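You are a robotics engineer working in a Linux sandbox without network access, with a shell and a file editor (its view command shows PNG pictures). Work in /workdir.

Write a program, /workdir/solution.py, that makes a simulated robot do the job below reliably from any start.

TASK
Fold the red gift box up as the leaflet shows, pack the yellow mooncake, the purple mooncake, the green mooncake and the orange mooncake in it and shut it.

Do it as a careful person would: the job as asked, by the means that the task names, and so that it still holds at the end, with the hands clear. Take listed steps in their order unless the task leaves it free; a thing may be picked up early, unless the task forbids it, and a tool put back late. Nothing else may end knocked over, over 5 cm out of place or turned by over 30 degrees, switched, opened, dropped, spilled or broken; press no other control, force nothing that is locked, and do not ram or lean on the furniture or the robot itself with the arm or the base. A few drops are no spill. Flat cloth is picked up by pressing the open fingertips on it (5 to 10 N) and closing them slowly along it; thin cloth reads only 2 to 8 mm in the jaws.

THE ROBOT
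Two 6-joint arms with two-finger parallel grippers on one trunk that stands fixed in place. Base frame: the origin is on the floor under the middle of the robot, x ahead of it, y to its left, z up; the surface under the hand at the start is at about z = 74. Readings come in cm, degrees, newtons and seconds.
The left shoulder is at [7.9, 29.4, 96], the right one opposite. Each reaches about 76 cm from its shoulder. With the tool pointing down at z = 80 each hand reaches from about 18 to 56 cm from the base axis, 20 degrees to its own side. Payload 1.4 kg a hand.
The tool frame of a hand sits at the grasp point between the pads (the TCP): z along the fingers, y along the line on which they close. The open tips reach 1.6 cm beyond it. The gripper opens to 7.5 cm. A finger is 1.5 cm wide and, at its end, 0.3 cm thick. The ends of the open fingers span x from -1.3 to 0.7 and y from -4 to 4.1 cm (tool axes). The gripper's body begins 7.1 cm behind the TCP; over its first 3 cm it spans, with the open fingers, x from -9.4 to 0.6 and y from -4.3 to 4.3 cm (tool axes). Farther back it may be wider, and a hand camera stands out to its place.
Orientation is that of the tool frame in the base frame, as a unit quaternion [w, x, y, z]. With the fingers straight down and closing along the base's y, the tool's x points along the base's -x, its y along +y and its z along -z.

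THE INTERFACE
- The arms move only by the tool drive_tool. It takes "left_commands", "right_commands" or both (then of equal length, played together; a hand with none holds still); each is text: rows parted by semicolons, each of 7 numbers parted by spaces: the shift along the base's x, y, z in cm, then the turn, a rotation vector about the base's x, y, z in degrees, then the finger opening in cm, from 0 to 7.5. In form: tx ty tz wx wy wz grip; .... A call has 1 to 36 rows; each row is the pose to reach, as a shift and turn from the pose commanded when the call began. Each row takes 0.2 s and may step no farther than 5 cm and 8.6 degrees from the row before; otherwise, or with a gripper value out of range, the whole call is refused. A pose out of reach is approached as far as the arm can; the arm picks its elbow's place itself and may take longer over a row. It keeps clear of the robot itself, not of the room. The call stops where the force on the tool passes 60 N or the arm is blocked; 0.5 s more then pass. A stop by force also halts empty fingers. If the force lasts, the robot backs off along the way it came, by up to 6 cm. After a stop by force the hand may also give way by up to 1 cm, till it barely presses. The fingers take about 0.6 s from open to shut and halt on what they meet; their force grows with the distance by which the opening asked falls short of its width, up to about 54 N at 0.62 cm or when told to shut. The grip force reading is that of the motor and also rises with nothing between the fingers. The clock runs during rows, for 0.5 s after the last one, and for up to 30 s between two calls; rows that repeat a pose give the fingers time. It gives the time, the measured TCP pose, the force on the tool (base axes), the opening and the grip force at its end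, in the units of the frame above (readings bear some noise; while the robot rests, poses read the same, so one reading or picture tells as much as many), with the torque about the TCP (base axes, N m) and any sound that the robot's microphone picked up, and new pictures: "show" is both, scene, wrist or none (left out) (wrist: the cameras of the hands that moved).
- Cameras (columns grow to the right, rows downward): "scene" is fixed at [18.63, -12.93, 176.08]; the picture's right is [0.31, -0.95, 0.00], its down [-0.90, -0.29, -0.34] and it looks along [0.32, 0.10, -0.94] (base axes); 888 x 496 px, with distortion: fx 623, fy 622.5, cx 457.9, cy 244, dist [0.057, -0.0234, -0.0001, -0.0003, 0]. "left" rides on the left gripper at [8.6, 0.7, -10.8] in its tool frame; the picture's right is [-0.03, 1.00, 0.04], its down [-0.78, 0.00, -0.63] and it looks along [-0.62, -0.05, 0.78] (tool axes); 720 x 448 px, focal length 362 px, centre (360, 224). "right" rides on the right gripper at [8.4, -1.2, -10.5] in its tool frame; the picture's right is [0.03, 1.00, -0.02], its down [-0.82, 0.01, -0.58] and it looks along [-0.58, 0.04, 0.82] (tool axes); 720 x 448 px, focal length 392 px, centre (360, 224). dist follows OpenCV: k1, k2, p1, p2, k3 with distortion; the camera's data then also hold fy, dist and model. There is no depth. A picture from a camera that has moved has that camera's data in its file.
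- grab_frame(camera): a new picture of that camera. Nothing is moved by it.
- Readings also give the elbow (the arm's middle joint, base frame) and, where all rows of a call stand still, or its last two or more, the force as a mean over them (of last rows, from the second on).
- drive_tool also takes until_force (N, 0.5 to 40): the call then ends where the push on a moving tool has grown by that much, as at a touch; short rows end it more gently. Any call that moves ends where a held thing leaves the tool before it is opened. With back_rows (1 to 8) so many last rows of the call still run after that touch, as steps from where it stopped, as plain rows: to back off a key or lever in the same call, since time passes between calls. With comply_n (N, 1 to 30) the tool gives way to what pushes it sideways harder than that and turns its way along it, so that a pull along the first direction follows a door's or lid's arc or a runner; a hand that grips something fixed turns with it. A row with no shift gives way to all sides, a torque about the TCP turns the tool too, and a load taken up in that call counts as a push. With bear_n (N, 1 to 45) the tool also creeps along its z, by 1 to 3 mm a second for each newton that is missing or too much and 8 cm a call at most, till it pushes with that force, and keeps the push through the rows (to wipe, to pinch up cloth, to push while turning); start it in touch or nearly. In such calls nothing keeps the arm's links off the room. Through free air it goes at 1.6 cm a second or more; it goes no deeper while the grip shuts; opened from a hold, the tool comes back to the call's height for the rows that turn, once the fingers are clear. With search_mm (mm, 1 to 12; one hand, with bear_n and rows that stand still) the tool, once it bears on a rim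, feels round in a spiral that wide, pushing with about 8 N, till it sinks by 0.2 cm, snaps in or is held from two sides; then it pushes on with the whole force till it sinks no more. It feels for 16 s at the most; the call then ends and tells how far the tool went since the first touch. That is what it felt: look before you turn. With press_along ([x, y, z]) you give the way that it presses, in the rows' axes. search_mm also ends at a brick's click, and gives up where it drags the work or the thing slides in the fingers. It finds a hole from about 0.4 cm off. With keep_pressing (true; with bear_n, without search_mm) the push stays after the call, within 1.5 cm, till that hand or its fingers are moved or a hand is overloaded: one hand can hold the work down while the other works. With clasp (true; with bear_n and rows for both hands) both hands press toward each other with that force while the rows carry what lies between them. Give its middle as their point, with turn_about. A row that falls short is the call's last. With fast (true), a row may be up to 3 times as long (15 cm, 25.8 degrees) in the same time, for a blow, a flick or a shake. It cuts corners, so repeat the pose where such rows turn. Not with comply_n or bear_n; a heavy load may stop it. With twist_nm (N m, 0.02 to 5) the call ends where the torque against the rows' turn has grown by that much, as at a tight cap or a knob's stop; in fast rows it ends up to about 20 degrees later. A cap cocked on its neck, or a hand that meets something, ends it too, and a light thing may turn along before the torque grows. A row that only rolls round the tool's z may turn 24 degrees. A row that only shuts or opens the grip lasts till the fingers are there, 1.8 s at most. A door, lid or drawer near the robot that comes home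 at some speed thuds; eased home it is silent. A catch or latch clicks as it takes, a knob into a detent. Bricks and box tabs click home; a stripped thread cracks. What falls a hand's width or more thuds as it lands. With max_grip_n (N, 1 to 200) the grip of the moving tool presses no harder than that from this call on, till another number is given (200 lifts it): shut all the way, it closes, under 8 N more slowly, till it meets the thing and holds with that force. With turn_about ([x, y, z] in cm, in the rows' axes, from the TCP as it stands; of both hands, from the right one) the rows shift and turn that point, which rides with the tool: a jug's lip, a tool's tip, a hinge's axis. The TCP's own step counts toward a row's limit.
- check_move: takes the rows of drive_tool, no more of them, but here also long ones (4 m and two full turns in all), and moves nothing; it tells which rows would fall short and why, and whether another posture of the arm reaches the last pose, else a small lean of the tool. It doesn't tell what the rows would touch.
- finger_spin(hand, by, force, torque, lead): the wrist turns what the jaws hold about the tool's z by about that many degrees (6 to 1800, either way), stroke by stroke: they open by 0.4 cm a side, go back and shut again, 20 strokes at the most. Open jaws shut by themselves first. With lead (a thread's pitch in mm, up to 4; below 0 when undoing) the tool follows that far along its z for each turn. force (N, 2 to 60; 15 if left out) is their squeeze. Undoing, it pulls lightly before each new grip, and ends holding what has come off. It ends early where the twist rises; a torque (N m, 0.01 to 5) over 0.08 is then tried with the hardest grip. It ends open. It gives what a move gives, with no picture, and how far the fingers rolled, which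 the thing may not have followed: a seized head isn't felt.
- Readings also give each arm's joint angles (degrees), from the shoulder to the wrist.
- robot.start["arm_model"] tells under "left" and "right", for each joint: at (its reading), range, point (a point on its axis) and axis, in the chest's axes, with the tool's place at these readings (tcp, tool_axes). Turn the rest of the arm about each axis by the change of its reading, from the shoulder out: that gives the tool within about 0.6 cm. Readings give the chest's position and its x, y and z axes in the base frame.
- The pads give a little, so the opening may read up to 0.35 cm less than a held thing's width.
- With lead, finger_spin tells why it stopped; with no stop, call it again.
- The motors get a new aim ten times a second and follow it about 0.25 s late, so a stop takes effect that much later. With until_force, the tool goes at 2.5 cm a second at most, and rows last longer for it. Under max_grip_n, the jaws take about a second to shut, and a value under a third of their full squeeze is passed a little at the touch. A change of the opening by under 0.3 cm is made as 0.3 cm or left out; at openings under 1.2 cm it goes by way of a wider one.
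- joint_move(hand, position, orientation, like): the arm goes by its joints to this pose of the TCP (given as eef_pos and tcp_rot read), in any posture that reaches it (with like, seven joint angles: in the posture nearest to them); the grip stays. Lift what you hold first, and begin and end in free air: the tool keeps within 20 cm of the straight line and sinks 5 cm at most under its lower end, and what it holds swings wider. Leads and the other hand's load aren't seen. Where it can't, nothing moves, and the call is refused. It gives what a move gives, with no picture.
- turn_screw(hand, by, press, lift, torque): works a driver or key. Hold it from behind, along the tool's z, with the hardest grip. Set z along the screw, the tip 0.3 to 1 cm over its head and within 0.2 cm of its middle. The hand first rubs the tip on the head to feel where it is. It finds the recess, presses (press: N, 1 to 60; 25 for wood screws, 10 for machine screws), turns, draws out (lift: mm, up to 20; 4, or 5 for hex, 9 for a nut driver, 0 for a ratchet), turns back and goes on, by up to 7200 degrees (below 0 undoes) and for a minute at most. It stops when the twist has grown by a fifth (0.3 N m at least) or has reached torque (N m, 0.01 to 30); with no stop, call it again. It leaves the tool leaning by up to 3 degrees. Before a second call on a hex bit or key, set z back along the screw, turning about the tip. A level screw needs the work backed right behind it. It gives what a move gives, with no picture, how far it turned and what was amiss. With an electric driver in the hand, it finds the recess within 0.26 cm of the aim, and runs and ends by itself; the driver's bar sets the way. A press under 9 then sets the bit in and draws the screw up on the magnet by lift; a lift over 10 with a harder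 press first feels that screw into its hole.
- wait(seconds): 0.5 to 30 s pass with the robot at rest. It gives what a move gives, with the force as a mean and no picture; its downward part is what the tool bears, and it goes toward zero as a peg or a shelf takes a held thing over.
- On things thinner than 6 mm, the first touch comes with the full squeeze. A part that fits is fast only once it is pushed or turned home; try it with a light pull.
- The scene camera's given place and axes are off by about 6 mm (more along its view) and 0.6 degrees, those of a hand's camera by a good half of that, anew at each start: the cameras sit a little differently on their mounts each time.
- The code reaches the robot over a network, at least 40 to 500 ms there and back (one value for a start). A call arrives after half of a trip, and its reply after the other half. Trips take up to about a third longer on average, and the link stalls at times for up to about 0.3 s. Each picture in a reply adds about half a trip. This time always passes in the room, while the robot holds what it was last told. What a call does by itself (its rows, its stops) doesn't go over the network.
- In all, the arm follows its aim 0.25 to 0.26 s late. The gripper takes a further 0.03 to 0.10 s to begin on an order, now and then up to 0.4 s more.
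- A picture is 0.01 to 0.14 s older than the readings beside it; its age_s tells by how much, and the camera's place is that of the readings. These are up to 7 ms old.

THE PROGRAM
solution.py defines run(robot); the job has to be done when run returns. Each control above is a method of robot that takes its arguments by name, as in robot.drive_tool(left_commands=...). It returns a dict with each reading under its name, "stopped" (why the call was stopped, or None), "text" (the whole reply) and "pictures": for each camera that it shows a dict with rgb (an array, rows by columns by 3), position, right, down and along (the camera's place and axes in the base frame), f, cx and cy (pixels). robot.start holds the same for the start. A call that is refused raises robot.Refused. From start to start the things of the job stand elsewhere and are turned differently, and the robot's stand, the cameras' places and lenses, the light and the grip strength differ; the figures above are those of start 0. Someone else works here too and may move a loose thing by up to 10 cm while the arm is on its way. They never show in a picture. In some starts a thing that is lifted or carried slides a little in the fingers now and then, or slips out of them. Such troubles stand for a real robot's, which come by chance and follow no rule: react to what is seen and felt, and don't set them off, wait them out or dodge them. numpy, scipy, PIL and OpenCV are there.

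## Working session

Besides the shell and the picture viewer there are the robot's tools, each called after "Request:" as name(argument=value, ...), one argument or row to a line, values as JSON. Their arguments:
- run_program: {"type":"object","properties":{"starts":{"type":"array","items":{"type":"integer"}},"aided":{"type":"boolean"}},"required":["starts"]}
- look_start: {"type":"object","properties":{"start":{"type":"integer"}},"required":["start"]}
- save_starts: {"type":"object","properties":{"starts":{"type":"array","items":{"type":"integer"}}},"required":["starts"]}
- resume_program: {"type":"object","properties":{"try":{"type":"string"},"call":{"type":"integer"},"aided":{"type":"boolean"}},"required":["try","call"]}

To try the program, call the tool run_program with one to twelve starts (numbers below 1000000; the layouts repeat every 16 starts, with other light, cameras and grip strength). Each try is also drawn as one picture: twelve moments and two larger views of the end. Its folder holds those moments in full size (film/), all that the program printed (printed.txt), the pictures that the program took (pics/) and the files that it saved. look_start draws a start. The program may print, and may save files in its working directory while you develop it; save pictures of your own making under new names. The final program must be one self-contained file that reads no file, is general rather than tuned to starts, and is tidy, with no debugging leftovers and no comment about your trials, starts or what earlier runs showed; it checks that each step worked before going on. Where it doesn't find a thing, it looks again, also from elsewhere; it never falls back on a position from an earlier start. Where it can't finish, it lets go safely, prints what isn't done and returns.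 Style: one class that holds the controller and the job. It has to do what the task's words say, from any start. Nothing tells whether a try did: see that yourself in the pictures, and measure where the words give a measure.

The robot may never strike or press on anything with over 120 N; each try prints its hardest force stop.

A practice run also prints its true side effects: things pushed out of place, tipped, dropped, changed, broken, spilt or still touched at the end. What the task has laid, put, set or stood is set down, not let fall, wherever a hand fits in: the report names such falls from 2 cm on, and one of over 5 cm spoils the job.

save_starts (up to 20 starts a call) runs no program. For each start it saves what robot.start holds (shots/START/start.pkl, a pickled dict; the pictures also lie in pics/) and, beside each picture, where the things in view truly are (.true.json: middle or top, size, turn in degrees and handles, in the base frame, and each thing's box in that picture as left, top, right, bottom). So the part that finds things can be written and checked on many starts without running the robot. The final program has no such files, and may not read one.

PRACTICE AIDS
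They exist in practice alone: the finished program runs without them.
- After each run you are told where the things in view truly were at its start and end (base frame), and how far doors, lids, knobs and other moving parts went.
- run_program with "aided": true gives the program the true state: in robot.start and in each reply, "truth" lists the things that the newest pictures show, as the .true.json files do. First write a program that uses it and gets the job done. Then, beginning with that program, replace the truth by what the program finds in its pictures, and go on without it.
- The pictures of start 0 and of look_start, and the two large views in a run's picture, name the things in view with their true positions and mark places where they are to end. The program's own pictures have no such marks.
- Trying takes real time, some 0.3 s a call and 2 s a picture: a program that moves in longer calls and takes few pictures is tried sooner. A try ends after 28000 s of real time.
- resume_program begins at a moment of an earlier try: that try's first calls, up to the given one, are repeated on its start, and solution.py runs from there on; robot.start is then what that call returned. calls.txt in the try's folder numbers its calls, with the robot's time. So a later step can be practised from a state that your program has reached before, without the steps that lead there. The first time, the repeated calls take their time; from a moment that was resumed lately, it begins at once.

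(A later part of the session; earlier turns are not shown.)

View /workdir/v/m.png

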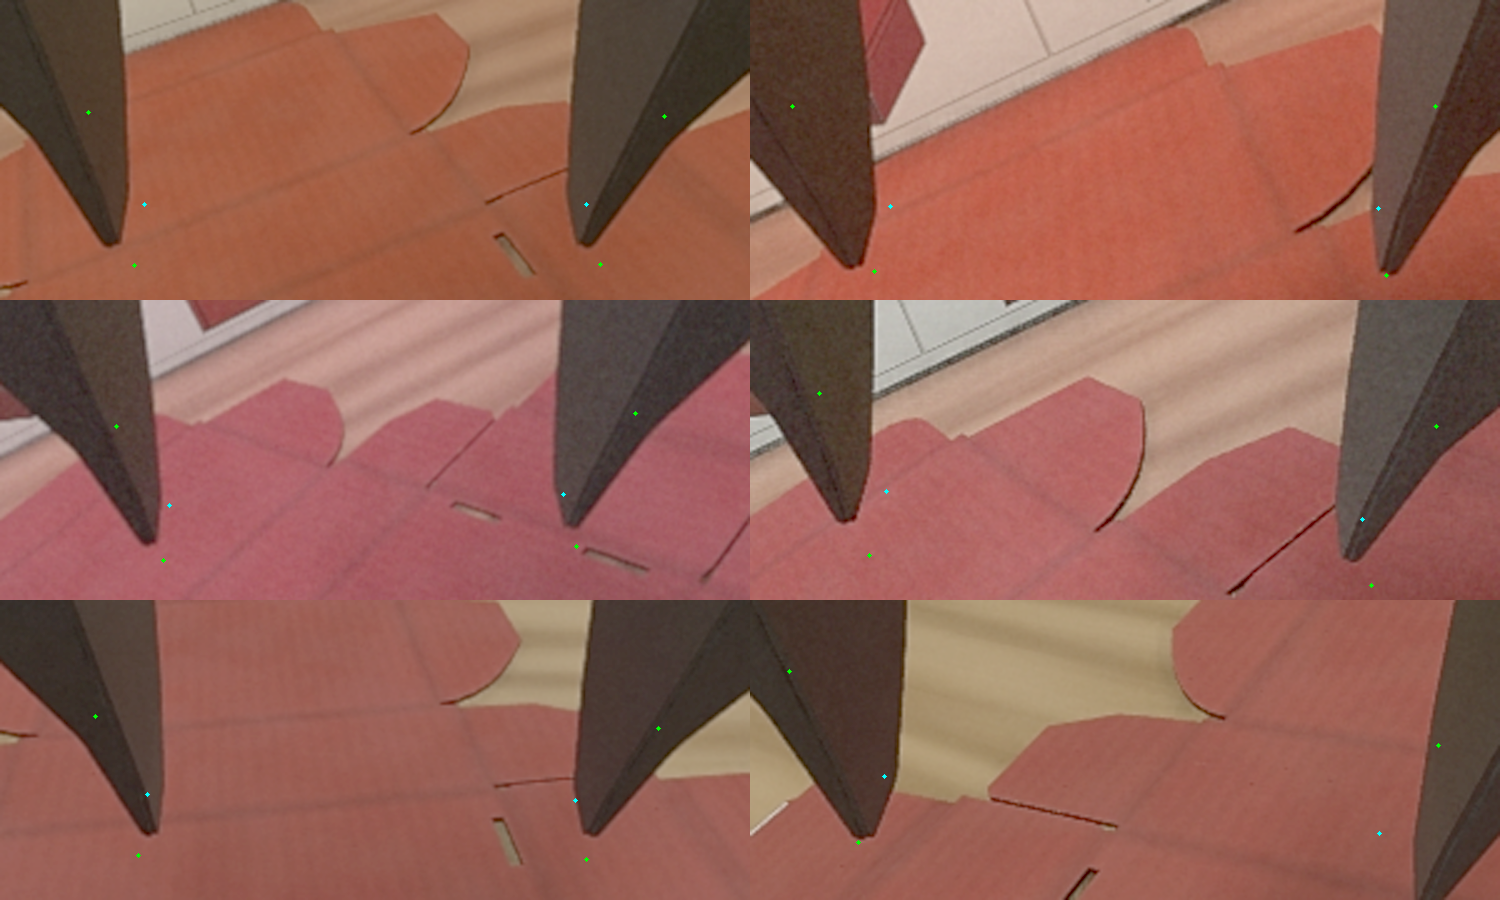

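```bash
cd /workdir && ls && cat src/a_head.py
```

```text
__pycache__
build.sh
cal.pkl
col.py
dev.py
go.sh
job.py
lg.sh
lib.py
mont.py
pics
pnp.py
runs
shots
solution.py
src
start0
t1.py
t2.py
t3.py
t4.py
t5.py
t6.py
tr.py
v
vis.py
"""Folds a roll-end gift box from its flat blank, packs four mooncakes and shuts the lid.

Lengths are in cm and angles in degrees.  The box frame has its origin on the table under the
middle of the box floor, X toward the lid and Y to the left.  Hand poses are those of the point
between the fingertips.  They are written for the left hand and mirrored for the right one.
"""
from collections import namedtuple

import cv2
import numpy as np
from scipy.spatial import cKDTree
from scipy.spatial.distance import cdist
from scipy.spatial.transform import Rotation

X, Y, Z = np.eye(3)
SIDE = {'left': 1, 'right': -1}
OTHER = {'left': 'right', 'right': 'left'}
CAKES = ('yellow', 'purple', 'green', 'orange')

# A waypoint; what is left out stays as it was.  `push` is the force that the fingertips exert.
Way = namedtuple('Way', 'at axes grip push', defaults=(None,) * 4)


def turn(vector):
    """Rotation matrix of a rotation vector."""
    return cv2.Rodrigues(np.radians(np.asarray(vector, float)))[0]


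def turn_of(matrix):
    """Rotation vector of a rotation matrix."""
    return Rotation.from_matrix(matrix).as_rotvec(degrees=True)


def sin(angle):
    return np.sin(np.radians(angle))


def cos(angle):
    return np.cos(np.radians(angle))


def bearing(x, y):
    return np.degrees(np.arctan2(y, x))


def wrap(angle, period=360):
    return (angle + period / 2) % period - period / 2


def tool(yaw=0, ahead=0, inward=0):
    """Tool axes: fingers down, tipped away from the camera, tipped to the right, then yawed."""
    return turn(Z * yaw) @ turn(-X * inward) @ turn(-Y * ahead) @ DOWN


def beads(start, end, radii, count):
    """A row of spheres, each as x, y, z, radius."""
    return np.c_[np.linspace(start, end, count), np.linspace(*radii, count)]


# ---------------------------------------------------------------------------- the arm

DOWN = np.diag([-1., 1, -1])
UPPER_ARM, FOREARM, WRIST_LINK = 26.4, np.array([24.5, 0, 6]), 7.4
WRIST_TO_TIP, TCP_TO_TIP = np.array([4.4, 0, 18.23]), 1.6
LOWEST = np.array([-146, -86, -72, -176, -86, -115.])
HIGHEST = np.array([146, 116, 83, -3, 86, 115.])
STIFFNESS = np.array([80, 80, 80, 10, 10, 10.])        # N m per radian

FINGER = np.vstack([beads([.3, .2, -.25], [-.6, 1.2, -6.6], (.25, 1.2), 8),
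                    beads([-.4, .2, -.25], [-5, 1, -5.4], (.25, 1), 8),
                    beads([-1.2, .5, -2.6], [-2.8, 1.2, -6.6], (.5, 1.2), 3),
                    beads([-4.6, 1.1, -6.9], [-8.3, 1.1, -6.9], (1.1, 1.1), 3)])
PALM = np.vstack([beads([x, -3.2, -9], [x, 3.2, -9], (1.2, 1.2), 4) for x in (-.6, -3.1, -5.7, -8.2)]
                 + [beads([-4.4, 0, -12.1], [-4.4, 0, -19.6], (3, 3), 4),
                    beads([0, .3, -13.3], [7, .9, -13.3], (.8, .8), 5), [[9, 1, -13.3, 2]]])
WRIST = np.array([[8, 0, -7.4, 3.4], [6, 0, -7.4, 3.4], [3, 0, -3, 3], [0, -1, 0, 3.6], [0, 1, 0, 3.6]])
LOWER_LINK = beads([3, 0, 6], [22, 0, 6], (3.3, 3), 7)
UPPER_LINK = beads([0, 0, 10], [0, 0, UPPER_ARM], (4.2, 4.5), 5)
TRUNK = np.array([[-9, -42.7, 77.5], [16.6, 42.7, 85.8]])
LEAFLET = np.array([[31, -30, 0], [60, 30, 32]])       # the room kept free behind the flat blank


def shoulder(hand):
    return np.array([6, 30 * SIDE[hand], 96.])


def links(hand, joints):
    """Origin and axes of the upper arm, the forearm, the wrist and the fingertips."""
    swing = turn(Z * joints[0])
    upper, fore, wrist = (swing @ turn(Y * pitch) for pitch in np.cumsum(joints[1:4]))
    axes = wrist @ turn(X * joints[4]) @ turn(Z * joints[5]) @ DOWN
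    root = shoulder(hand) + 2 * swing[:, 0]
    elbow = root + UPPER_ARM * upper[:, 2]
    knuckle = elbow + fore @ FOREARM
    tip = knuckle - WRIST_LINK * wrist[:, 2] + axes @ WRIST_TO_TIP
    return (root, upper), (elbow, fore), (knuckle, wrist), (tip, axes)


def jacobian(hand, joints):
    """Motion of the fingertips (shift, then turn) per radian of each joint."""
    (root, upper), (elbow, _), (knuckle, wrist), (tip, axes) = links(hand, joints)
    centre = tip - axes @ WRIST_TO_TIP
    about = np.array([Z, upper[:, 1], upper[:, 1], upper[:, 1], wrist[:, 0], -axes[:, 2]])
    arms = tip - np.array([shoulder(hand), root, elbow, knuckle, centre, centre])
    return np.c_[np.cross(about, arms), about].T


def solve_arm(hand, tip, axes, offsets=0):
    """Motor angles for a fingertip pose; at the joints' limits the place counts more than the axes."""
    centre = tip - axes @ WRIST_TO_TIP - shoulder(hand)
    swing = bearing(*centre[:2])
    m = turn(-Z * swing) @ axes @ DOWN
    pitch = bearing(m[2, 2], m[0, 2])
    out = np.hypot(*centre[:2]) - 2 + WRIST_LINK * sin(pitch)
    up = centre[2] + WRIST_LINK * cos(pitch)
    fore = np.linalg.norm(FOREARM)
    bend = (out ** 2 + up ** 2 - UPPER_ARM ** 2 - fore ** 2) / (2 * UPPER_ARM * fore)
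    bend = np.degrees(np.arccos(np.clip(bend, -1, 1)))
    lift = bearing(up, out) - bearing(UPPER_ARM + fore * cos(bend), fore * sin(bend))
    elbow = bend - 90 + bearing(FOREARM[0], FOREARM[2])
    exact = np.array([swing, lift, elbow, pitch - lift - elbow,
                      -bearing(np.hypot(*m[1, :2]), m[1, 2]), bearing(m[1, 1], m[1, 0])]) - offsets
    joints = np.clip(exact, LOWEST, HIGHEST)
    if (joints == exact).all():
        return joints
    weight = np.array([1, 1, 1, 3, 3, 3.])
    for _ in range(15):
        at, has = links(hand, joints + offsets)[3]
        miss = np.r_[tip - at, cv2.Rodrigues(axes @ has.T)[0][:, 0]] * weight
        slope = jacobian(hand, joints + offsets) * weight[:, None]
        for _ in range(3):
            step = np.degrees(np.linalg.solve(slope.T @ slope + .3 * np.eye(6), slope.T @ miss))
            slope[:, ((joints <= LOWEST) & (step < 0)) | ((joints >= HIGHEST) & (step > 0))] = 0
        joints = np.clip(joints + step / max(1, np.abs(step).max() / 15), LOWEST, HIGHEST)
        if np.abs(step).max() < .05:
            break
    return joints


# ---------------------------------------------------------------------------- the blank

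CARD = .3
FLOOR_X, FLOOR_Y, WALL = 6.4, 9.8, 6.3
EAR_Y, EAR, WALL_TOP, FLAP = 9.5, 6., .7, 13.1
LID_Y, LID, WING, TUCK = 8.76, 12.5, 5.35, 5.8
Panel = namedtuple('Panel', 'parent pivot axis outline')


def cut_blank():
    """The panels as they lie flat, each hinged to its parent."""
    panels = {}

    def add(name, parent, pivot, away, outline):
        panels[name] = Panel(parent, np.array([*pivot, CARD / 2]), np.cross(away, Z), np.array(outline))

    def both(half):
        return half + [(x, -y) for x, y in reversed(half)]

    top, end = FLOOR_X + WALL, FLOOR_X + WALL + LID
    add('floor', None, (0, 0), X, both([(-FLOOR_X, FLOOR_Y), (FLOOR_X, FLOOR_Y)]))
    for wall, e in (('front', -1), ('back', 1)):
        add(wall + ' wall', 'floor', (e * FLOOR_X, 0), e * X, both([(e * FLOOR_X, EAR_Y), (e * top, EAR_Y)]))
    add('lid', 'back wall', (top, 0), X, both([(top, LID_Y), (end, LID_Y)]))
    corner = [(end + TUCK - 2.8 + 2.8 * sin(a), 5.45 + 2.8 * cos(a)) for a in (0, 30, 60, 90)]
    add('tuck flap', 'lid', (end, 0), X, both([(end, 8.25)] + corner))
    ear = np.array([(6.7, EAR_Y), (6.7, EAR_Y + EAR), (10.8, EAR_Y + EAR), (12.2, 13.2), (12.4, EAR_Y)])
    wing = np.array([(13, LID_Y), (13.2, 9.7), (13.9, 10.9), (15.2, 12.3),
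                     (18.1, LID_Y + WING), (22.6, LID_Y + WING), (24.6, LID_Y)])
    creases = FLOOR_Y + np.array([0, WALL, WALL + WALL_TOP, FLAP])
    strips = (('outer wall', FLOOR_X, FLOOR_X), ('wall top', 6.05, 6.05), ('inner wall', 6.05, 5.8))
    for side, k in SIDE.items():
        for wall, e in (('front', -1), ('back', 1)):
            add(f'{side} {wall} ear', wall + ' wall', (0, k * EAR_Y), k * Y, ear * (e, k))
        add(side + ' lid wing', 'lid', (0, k * LID_Y), k * Y, wing * (1, k))
        parent = 'floor'
        for (name, a, b), near, far in zip(strips, k * creases, k * creases[1:]):
            add(f'{side} {name}', parent, (0, near), k * Y, [(-a, near), (-b, far), (b, far), (a, near)])
            parent = f'{side} {name}'
    return panels


def trace_rims(panels):
    """Each panel's bounding lines, and points on its rim: panel, x, y, outward normal, is it a cut."""
    bounds = np.tile([0, 0, 1.], (len(panels), 10, 1))
    points = []
    for i, panel in enumerate(panels.values()):
        for j, (a, b) in enumerate(zip(panel.outline, np.roll(panel.outline, -1, 0))):
            length = np.linalg.norm(b - a)
            normal = (b - a)[::-1] * (1, -1) / length
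            normal *= np.sign(normal @ (a - panel.outline.mean(0)))
            bounds[i, j] = *normal, normal @ a
            count = max(1, int(length / .7))
            points += [(i, *(a + (b - a) * (n + .5) / count), *normal) for n in range(count)]
    points = np.array(points)
    points = points[(points[:, 1] > -12) | (np.abs(points[:, 2]) > 1.3)]       # not at the thumb notch
    beyond = points[:, 1:3] + .1 * points[:, 3:]
    joined = (bounds[..., :2] @ beyond.T < bounds[..., 2:]).all(1).any(0)
    return bounds, np.c_[points, ~joined]


def dot_faces(bounds, rim):
    """Points all over the panels: the panel of each, and its place on the flat blank."""
    grid = np.mgrid[-13:32:1.2, -24:24:1.2].reshape(2, -1)
    panel, spot = np.nonzero((bounds[..., :2] @ grid < bounds[..., 2:]).all(1))
    return np.r_[panel, rim[:, 0].astype(int)], np.r_[grid.T[spot], rim[:, 1:3]]


PANELS = cut_blank()
NAMES = list(PANELS)
BOUNDS, RIM = trace_rims(PANELS)
FACES = dot_faces(BOUNDS, RIM)


def carried_by(name):
    """The panel and those on which it hangs."""
    return [name] + carried_by(PANELS[name].parent) if name else []


HANGS_ON = np.array([[other in carried_by(name) for other in NAMES[1:]] for name in NAMES])

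# ---------------------------------------------------------------------------- what is estimated
# One vector holds the box (x, y, z, heading), its crease angles, and the errors of the arms
# (base shift and turn, joint offsets, tool turn), of the cameras' mounts and of the newest pictures.

CREASE = {name: 3 + i for i, name in enumerate(NAMES) if i}
ARM = {'left': slice(20, 35), 'right': slice(35, 50)}
MOUNT = {'left': slice(50, 56), 'right': slice(56, 62), 'scene': slice(62, 68)}
JITTER = {'left': slice(68, 74), 'right': slice(74, 80), 'scene': slice(80, 86)}
ARM_SPREAD = [.55] * 3 + [.6] * 3 + [.3, .4, .4, 2, 2, 2] + [.2] * 3
MOUNT_SPREAD = [.35] * 3 + [.3] * 3
JITTER_SPREAD = [.08] * 3 + [.15] * 3
FIRST_SPREAD = np.array([3, 3, 1.5, 5] + [.1] * 16 + ARM_SPREAD * 2 + MOUNT_SPREAD * 2
                        + [.7, .7, 1.2, .7, .7, .7] + JITTER_SPREAD * 3)


def panel_frames(state):
    """For each panel, the turn and the shift that take it from the flat blank to its place."""
    turns, shifts = [turn(Z * state[3])], [state[:3]]
    for name in NAMES[1:]:
        panel = PANELS[name]
        parent = NAMES.index(panel.parent)
        fold = turn(panel.axis * state[CREASE[name]])
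        turns.append(turns[parent] @ fold)
        shifts.append(shifts[parent] + turns[parent] @ (panel.pivot - fold @ panel.pivot))
    return np.array(turns), np.array(shifts)


def true_links(state, hand, motors):
    """The arm's links where they truly are at these motor angles."""
    error = state[ARM[hand]]
    base, foot = turn(error[3:6]), shoulder(hand)
    frames = [(foot + error[:3] + base @ (at - foot), base @ axes)
              for at, axes in links(hand, motors + error[6:12])]
    return frames[:3] + [(frames[3][0], frames[3][1] @ turn(error[12:]))]


def project(picture, pose, points):
    """Pixels at which a camera with this pose sees the points."""
    seen = (points - pose[0]) @ pose[1]
    flat = seen[..., :2] / np.maximum(seen[..., 2:], .5)
    if 'dist' in picture:
        r = np.minimum((flat ** 2).sum(-1, keepdims=True), 2.5)
        k1, k2, _, _, k3 = picture['dist']
        flat = flat * (1 + r * (k1 + r * (k2 + r * k3)))
    return flat * (picture['f'], picture.get('fy', picture['f'])) + (picture['cx'], picture['cy'])


def sample(image, pixels):
    return cv2.remap(image, pixels.astype(np.float32), None, cv2.INTER_LINEAR)


def redness(rgb):
    smooth = cv2.GaussianBlur(rgb.astype(np.float32), (0, 0), .6)
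    return (smooth[..., 0] - smooth[..., 1]) / (smooth[..., 0] + smooth[..., 1] + 12)


WORLD = np.zeros(4)
END = {'front': -1, 'back': 1}
LOOSE = 6       # a crease angle in more doubt than this is searched for over its whole range
```

```bash
cd /workdir && cat src/b_see.py
```

```text
View = namedtuple('View', 'camera picture motors red free')


class Unfinished(Exception):
    """A step that could not be done."""


class GiftBoxJob:
    """The controller of both arms and the job that they do."""

    def __init__(self, robot):
        self.robot = robot
        self.reading = robot.start
        self.state = np.zeros(len(FIRST_SPREAD))
        self.doubt = np.diag(FIRST_SPREAD ** 2)
        self.commanded = {hand: self.read_tcp(hand) for hand in SIDE}
        self.aim = {hand: self.motors(hand) for hand in SIDE}
        self.grip = dict.fromkeys(SIDE, 7.5)
        self.push = {hand: np.zeros(3) for hand in SIDE}
        self.drag = {hand: np.zeros(6) for hand in SIDE}
        self.red_level = {}
        self.first_place = None
        self.cakes = {}

    # ------------------------------------------------------------------------ readings

    def read_tcp(self, hand):
        w, x, y, z = self.reading[hand + '_tcp_rot']
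        return np.array(self.reading[hand + '_eef_pos']), Rotation.from_quat([x, y, z, w]).as_matrix()

    def motors(self, hand):
        q, k = self.reading[hand + '_joint angles'], SIDE[hand]
        return np.array([-k * q[0], q[1], q[3] - 90, q[4] - 90, k * (q[5] - 90), k * q[6]])

    def width(self, hand):
        return self.reading[hand + '_width']

    def angle(self, panel):
        return self.state[CREASE[panel]]

    def body(self, hand, motors=None, grip=None):
        """The arm as spheres, the fingers first."""
        motors = self.motors(hand) if motors is None else motors
        finger = FINGER + (0, (self.width(hand) if grip is None else grip) / 2, 0, 0)
        gripper = np.vstack([finger, finger * (1, -1, 1, 1), PALM * (1, SIDE[hand], 1, 1)])
        parts = zip((gripper, WRIST, LOWER_LINK, UPPER_LINK), true_links(self.state, hand, motors)[::-1])
        return np.vstack([np.c_[part[:, :3] @ axes.T + at, part[:, 3]] for part, (at, axes) in parts])

    # ------------------------------------------------------------------------ seeing

    def camera_pose(self, state, view):
        picture = view.picture
        at = np.array(picture['position'], float)
        axes = np.array([picture['right'], picture['down'], picture['along']], float).T
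        if view.camera in SIDE:
            read, read_axes = links(view.camera, view.motors)[3]
            tip, tip_axes = true_links(state, view.camera, view.motors)[3]
            fix = tip_axes @ read_axes.T
            at, axes = tip + fix @ (at - read), fix @ axes
        error = state[MOUNT[view.camera]] + state[JITTER[view.camera]]
        return at + axes @ error[:3], axes @ turn(error[3:])

    def view(self, camera, picture=None):
        """A picture with its map of red card (+1, else -1) and of where no arm is in the way."""
        picture = picture or self.robot.grab_frame(camera=camera)['pictures'][camera]
        red = redness(picture['rgb'])
        if camera not in self.red_level and (red > .33).mean() > (.005 if camera == 'scene' else .04):
            self.red_level[camera] = np.median(red[red > .33])
        red = np.clip((red - self.red_level.get(camera, .43) + .1) / .06, -1, 1).astype(np.float32)
        view = View(camera, picture, self.motors(camera) if camera in SIDE else None, red, np.ones_like(red))
        pose = self.camera_pose(self.state, view)
        spheres = np.vstack([self.body(hand) for hand in SIDE if hand != camera] + [self.cake_spheres()])
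        depths = (spheres[:, :3] - pose[0]) @ pose[1][:, 2]
        for pixel, depth, radius in zip(project(picture, pose, spheres[:, :3]), depths, spheres[:, 3]):
            if depth > radius + 1:
                cv2.circle(view.free, pixel.astype(int).tolist(), int(picture['f'] * (radius + .8) / depth), 0, -1)
        if camera in SIDE:
            tip, axes = true_links(self.state, camera, view.motors)[3]
            finger = np.array([[.8, -.2, .3], [.8, .6, .3], [-1, -.2, .3], [-9, -.2, -5.6], [.8, -.2, -9],
                               [.8, 2.9, -6], [.8, 2.9, -9], [-9, 2.9, -6]]) + Y * self.width(camera) / 2
            palm = np.array([[x, y, z] for x in (-9, .8) for y in (-4.8, 4.8) for z in (-6.7, -14)])
            for part in (finger, finger * (1, -1, 1), palm):
                hull = cv2.convexHull(project(picture, pose, part @ axes.T + tip).astype(np.int32))
                cv2.fillConvexPoly(view.free, hull, 0)
        return view

    def cake_spheres(self):
        spots = [(*(cake[:3] + turn(Z * cake[3]) @ (x, y, -1.2)), 1.3) for cake in self.cakes.values()
                 for x in (-1.9, 0, 1.9) for y in (-1.9, 0, 1.9)]
        return np.array(spots).reshape(-1, 4)

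    def outline(self, view, pose, frames):
        """Rim points at which the camera should see red card end: panel, place, pixel, outward normal."""
        turns, shifts = frames
        eye = np.einsum('pji,pj->pi', turns, pose[0] - shifts)
        panel = RIM[:, 0].astype(int)
        facing = np.sign(eye[panel, 2:] - CARD / 2)
        points = np.einsum('pij,pj->pi', turns[panel], np.c_[RIM[:, 1:3], (1 + facing) * CARD / 2]) + shifts[panel]
        outward = np.einsum('pij,pj->pi', turns[panel, :, :2], RIM[:, 3:5])
        through = -facing * turns[panel, :, 2]
        pixel, along, within, behind = project(view.picture, pose, np.array(
            [points, points + .1 * np.cross(outward, through), points - outward, points + CARD * through]))
        normal = (along - pixel)[:, ::-1] * (1, -1)
        normal /= np.linalg.norm(normal, axis=1, keepdims=True) + 1e-9
        face = ((pixel - within) * normal).sum(1)
        normal *= np.sign(face)[:, None]
        cut_shows = (RIM[:, 5] > 0) & (((behind - pixel) * normal).sum(1) > 2.2)
        depth = (points - pose[0]) @ pose[1][:, 2]
        keep = np.flatnonzero((np.abs(face) > 2) & (depth > 3) & (sample(view.free, pixel[None])[0] > .99))
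        rays = points[keep] - pose[0]
        beside = rays + (normal[keep] @ pose[1][:, :2].T) * (.25 + depth[keep, None] * 2 / view.picture['f'])

        def first_hit(rays):
            local = rays @ turns
            reach = (CARD / 2 - eye[:, 2:]) / (local[..., 2] + 1e-9)
            spots = eye[:, None, :2] + local[..., :2] * reach[..., None]
            hit = (BOUNDS[..., :2] @ spots.transpose(0, 2, 1) < BOUNDS[..., 2:] + .05).all(1) & (reach > 0)
            hit &= np.arange(len(NAMES))[:, None] != panel[keep]
            return np.where(hit, reach, np.inf).min(0)

        keep = keep[(first_hit(rays) > 1) & (cut_shows[keep] | np.isinf(first_hit(beside)))]
        return panel[keep], points[keep], pixel[keep], normal[keep]

    @staticmethod
    def find_edges(view, pixel, normal, reach):
        """How far along each normal the nearest end of red card lies, and whether there is one."""
        steps = np.arange(-reach - 3, reach + 4)
        lines = pixel[:, None] + normal[:, None] * steps[:, None]
        red = sample(view.red, lines)
        ends = ((red[:, 3:-3] > 0) & (red[:, 4:-2] <= 0) & (red[:, 1:-5] + red[:, 2:-4] > 1)
                & (sample(view.free, lines)[:, 5:-1] > .99))
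        best = np.where(ends, np.abs(steps[3:-3]), 999).argmin(1)
        rows = np.arange(len(best))
        inner, outer = red[rows, best + 3], red[rows, best + 4]
        return steps[best + 3] + inner / np.maximum(inner - outer, 1e-3), ends[rows, best]

    def camera_slopes(self, view):
        """Shift and turn of the camera per unit of each estimated quantity."""
        at, axes = self.camera_pose(self.state, view)
        slopes = np.zeros((6, len(self.state)))
        for i in np.r_[MOUNT[view.camera], JITTER[view.camera], ARM.get(view.camera, slice(0))]:
            moved = self.state.copy()
            moved[i] += .1
            new_at, new_axes = self.camera_pose(moved, view)
            spin = np.linalg.solve(axes.T, new_axes.T).T
            slopes[:, i] = np.r_[new_at - at, (spin - spin.T)[[2, 0, 1], [1, 2, 0]] / 2] * 10
        return slopes

    def fit(self, views, slopes, state, reaches):
        """Moves the estimate until the box's outline lies on the edges in the views."""
        prior = np.linalg.inv(self.doubt)
        before = np.where(np.diag(self.doubt) > LOOSE ** 2, state, self.state)
        state, known = state.copy(), prior
        for reach in reaches:
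            turns, shifts = frames = panel_frames(state)
            hinges = np.array([turns[i] @ PANELS[name].axis for i, name in enumerate(NAMES)])[1:]
            pivots = np.array([turns[i] @ PANELS[name].pivot + shifts[i] for i, name in enumerate(NAMES)])[1:]
            rows, misses = [np.zeros((0, len(state)))], [np.zeros(0)]
            for view, slope in zip(views, slopes):
                at, axes = pose = self.camera_pose(state, view)
                panel, points, pixel, normal = self.outline(view, pose, frames)
                if not len(panel):
                    continue
                miss, found = self.find_edges(view, pixel, normal, reach)
                seen = (points - at) @ axes
                pull = (np.c_[normal, -(normal * seen[:, :2]).sum(1) / seen[:, 2]] @ axes.T
                        * view.picture['f'] / seen[:, 2:])
                row = -np.c_[pull, np.cross(points - at, pull)] @ slope
                row[:, :3] = pull
                row[:, 3] = np.radians(np.cross(points - state[:3], pull)[:, 2])
                row[:, 4:20] = HANGS_ON[panel] * np.radians(np.cross(points, pull) @ hinges.T
                                                           + pull @ np.cross(pivots, hinges).T)
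                rows.append(row[found])
                misses.append(miss[found])
            rows, misses, step = np.vstack(rows), np.concatenate(misses), np.zeros(len(state))
            for scale in (reach, reach / 2, reach / 3, reach / 3):
                weighted = rows.T / (1 + ((misses - rows @ step) / scale) ** 2) ** 2 / (reach / 2.5) ** 2
                known = prior + weighted @ rows
                step = np.linalg.solve(known, weighted @ misses + prior @ (before - state))
            state += step
        return state, known

    def agreement(self, views, state):
        """How well the views bear the estimate out: a score, and the share of the outline that is found."""
        turns, shifts = frames = panel_frames(state)
        score = found = expected = 0
        for view in views:
            pose = self.camera_pose(state, view)
            _, _, pixel, normal = self.outline(view, pose, frames)
            if len(pixel):
                miss, there = self.find_edges(view, pixel, normal, 6)
                found += (there * np.exp(-(miss / 3) ** 2)).sum()
                expected += len(pixel)
            drawn = np.zeros(view.red[::4, ::4].shape, np.uint8)
            for panel, spin, shift in zip(PANELS.values(), turns, shifts):
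                corners = project(view.picture, pose, panel.outline @ spin[:, :2].T + spin[:, 2] * CARD / 2 + shift)
                cv2.fillConvexPoly(drawn, (corners * 4).astype(np.int32), 1, shift=4)
            wrong = (drawn > 0) != (view.red[::4, ::4] > 0)
            cell = 4 * np.linalg.norm(pose[0] - state[:3]) / view.picture['f']
            score -= (wrong * view.free[::4, ::4]).sum() * cell ** 2
        return score + 1.5 * found - .5 * expected, found / max(expected, 30)

    def observe(self, *cameras, views=()):
        """Looks through the cameras and updates the estimate; tells the share of the outline that fits."""
        views = list(views) + [self.view(camera) for camera in cameras]
        for view in views:
            self.forget(JITTER[view.camera], 0, JITTER_SPREAD)
            if view.camera in SIDE:
                self.doubt[ARM[view.camera], ARM[view.camera]] += np.eye(15) * .03 ** 2
        slopes = [self.camera_slopes(view) for view in views]
        spread = np.sqrt(np.diag(self.doubt))

        def rate(state):
            score, share = self.agreement(views, state)
            return score - np.minimum(((state - self.state)[:20] / spread[:20]) ** 2, 8).sum(), share

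        def settle(state):
            state = self.fit(views, slopes, state, (40, 28, 18, 12, 8))[0]
            for i in 4 + np.flatnonzero(spread[4:20] > LOOSE):
                trials = np.tile(state, (32, 1))
                trials[1:, i] = np.linspace(0, 120, 31)
                state = max(trials, key=rate)
            state, known = self.fit(views, slopes, state, (12, 8, 5, 4, 4))
            return (*rate(state), state, known)

        best = settle(self.state)
        for stray in np.vstack([np.eye(4)[[0, 1, 3]] * size for size in (1.5, -1.5, 3.5, -3.5)]):
            if best[1] > .72:
                break
            guess = self.state.copy()
            guess[:4] += stray * np.maximum(spread[:4], (1, 1, 0, 4))
            best = max(best, settle(guess), key=lambda result: result[0])
        if best[1] > .4:
            self.state, self.doubt = best[2], np.linalg.inv(best[3])
        return best[1]

    def forget(self, part, value, spread):
        part = np.r_[part]
        self.state[part] = value
        self.doubt[part, :] = self.doubt[:, part] = 0
        self.doubt[part, part] = np.square(spread)

    def expect(self, angles=None, slide=.5, spread=12):
        """After a touch the box may have slid, and these creases should stand near these angles."""
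        self.doubt[:20, :20] += np.diag([slide, slide, 0, 4 * slide] + [2] * 16) ** 2
        for name, angle in (angles or {}).items():
            self.forget(CREASE[name], angle, spread)

    def find_blank(self, views):
        """A first guess of where the flat blank lies, from the views laid out on the table top."""
        ground = np.stack(np.meshgrid(np.arange(-30., 120), np.arange(-90., 90), 74.3, indexing='ij'), -1)[:, :, 0]
        plan = 0
        for view in views:
            pose = self.camera_pose(self.state, view)
            ahead = (ground - pose[0]) @ pose[1][:, 2] > 3
            plan = plan + sample((view.red + .4) * view.free, project(view.picture, pose, ground)) * ahead
        matches = []
        for heading in range(-180, 180, 3):
            shape = np.zeros((75, 75), np.float32)
            for panel in PANELS.values():
                corners = panel.outline @ turn(Z * heading)[:2, :2].T + 37
                cv2.fillConvexPoly(shape, (corners[:, ::-1] * 16).astype(np.int32), 1, shift=4)
            shape = 1.5 * shape - .5 * cv2.dilate(shape, np.ones((7, 7)))
            _, score, _, (column, row) = cv2.minMaxLoc(cv2.matchTemplate(plan, shape, cv2.TM_CCORR))
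            matches.append((score, *ground[row + 37, column + 37] - CARD * Z, heading))
        self.forget(slice(4), max(matches)[1:], FIRST_SPREAD[:4])

    def find_fingertips(self, views):
        """Corrects the mount of a hand's camera by where it sees the open fingertips."""
        hand, picture = views[-1].camera, views[-1].picture
        bright = cv2.GaussianBlur(np.max([v.picture['rgb'][..., 0] for v in views], 0).astype(np.float32), (0, 0), .8)
        corners = np.array([[.45, k * (self.width(hand) / 2 + .19), -.05] for k in (1, -1)])

        def expected(state):
            tip, axes = true_links(state, hand, views[-1].motors)[3]
            return project(picture, self.camera_pose(state, views[-1]), corners @ axes.T + tip).ravel()

        self.forget(JITTER[hand], 0, JITTER_SPREAD)
        seen = []
        for left, top in expected(self.state).reshape(2, 2).astype(int) - 50:
            window = bright[top:top + 115, left:left + 100]
            dark, ground = np.percentile(window[-15:], 12), np.percentile(window[:25], 30)
            _, labels = cv2.connectedComponents((window < (dark + ground) / 2).astype(np.uint8))
            rows, columns = np.nonzero(labels == 1 + np.bincount(labels[-1], minlength=2)[1:].argmax())
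            if ground < 1.6 * dark or not len(rows) or rows[0] == 0 or (rows < rows[0] + 3).sum() > 30:
                return False
            seen += [left + columns[rows < rows[0] + 3].mean(), top + rows[0] - .5]
        slope = np.zeros((4, len(self.state)))
        for i in np.r_[MOUNT[hand]]:
            slope[:, i] = (expected(self.state + .1 * np.eye(len(self.state))[i]) - expected(self.state)) * 10
        miss = seen - expected(self.state)
        weight = np.linalg.inv(slope @ self.doubt @ slope.T + np.eye(4) * 1.5)
        if miss @ weight @ miss > 25:
            return False
        gain = self.doubt @ slope.T @ weight
        self.state = self.state + gain @ miss
        self.doubt = self.doubt - gain @ slope @ self.doubt
        return True
```

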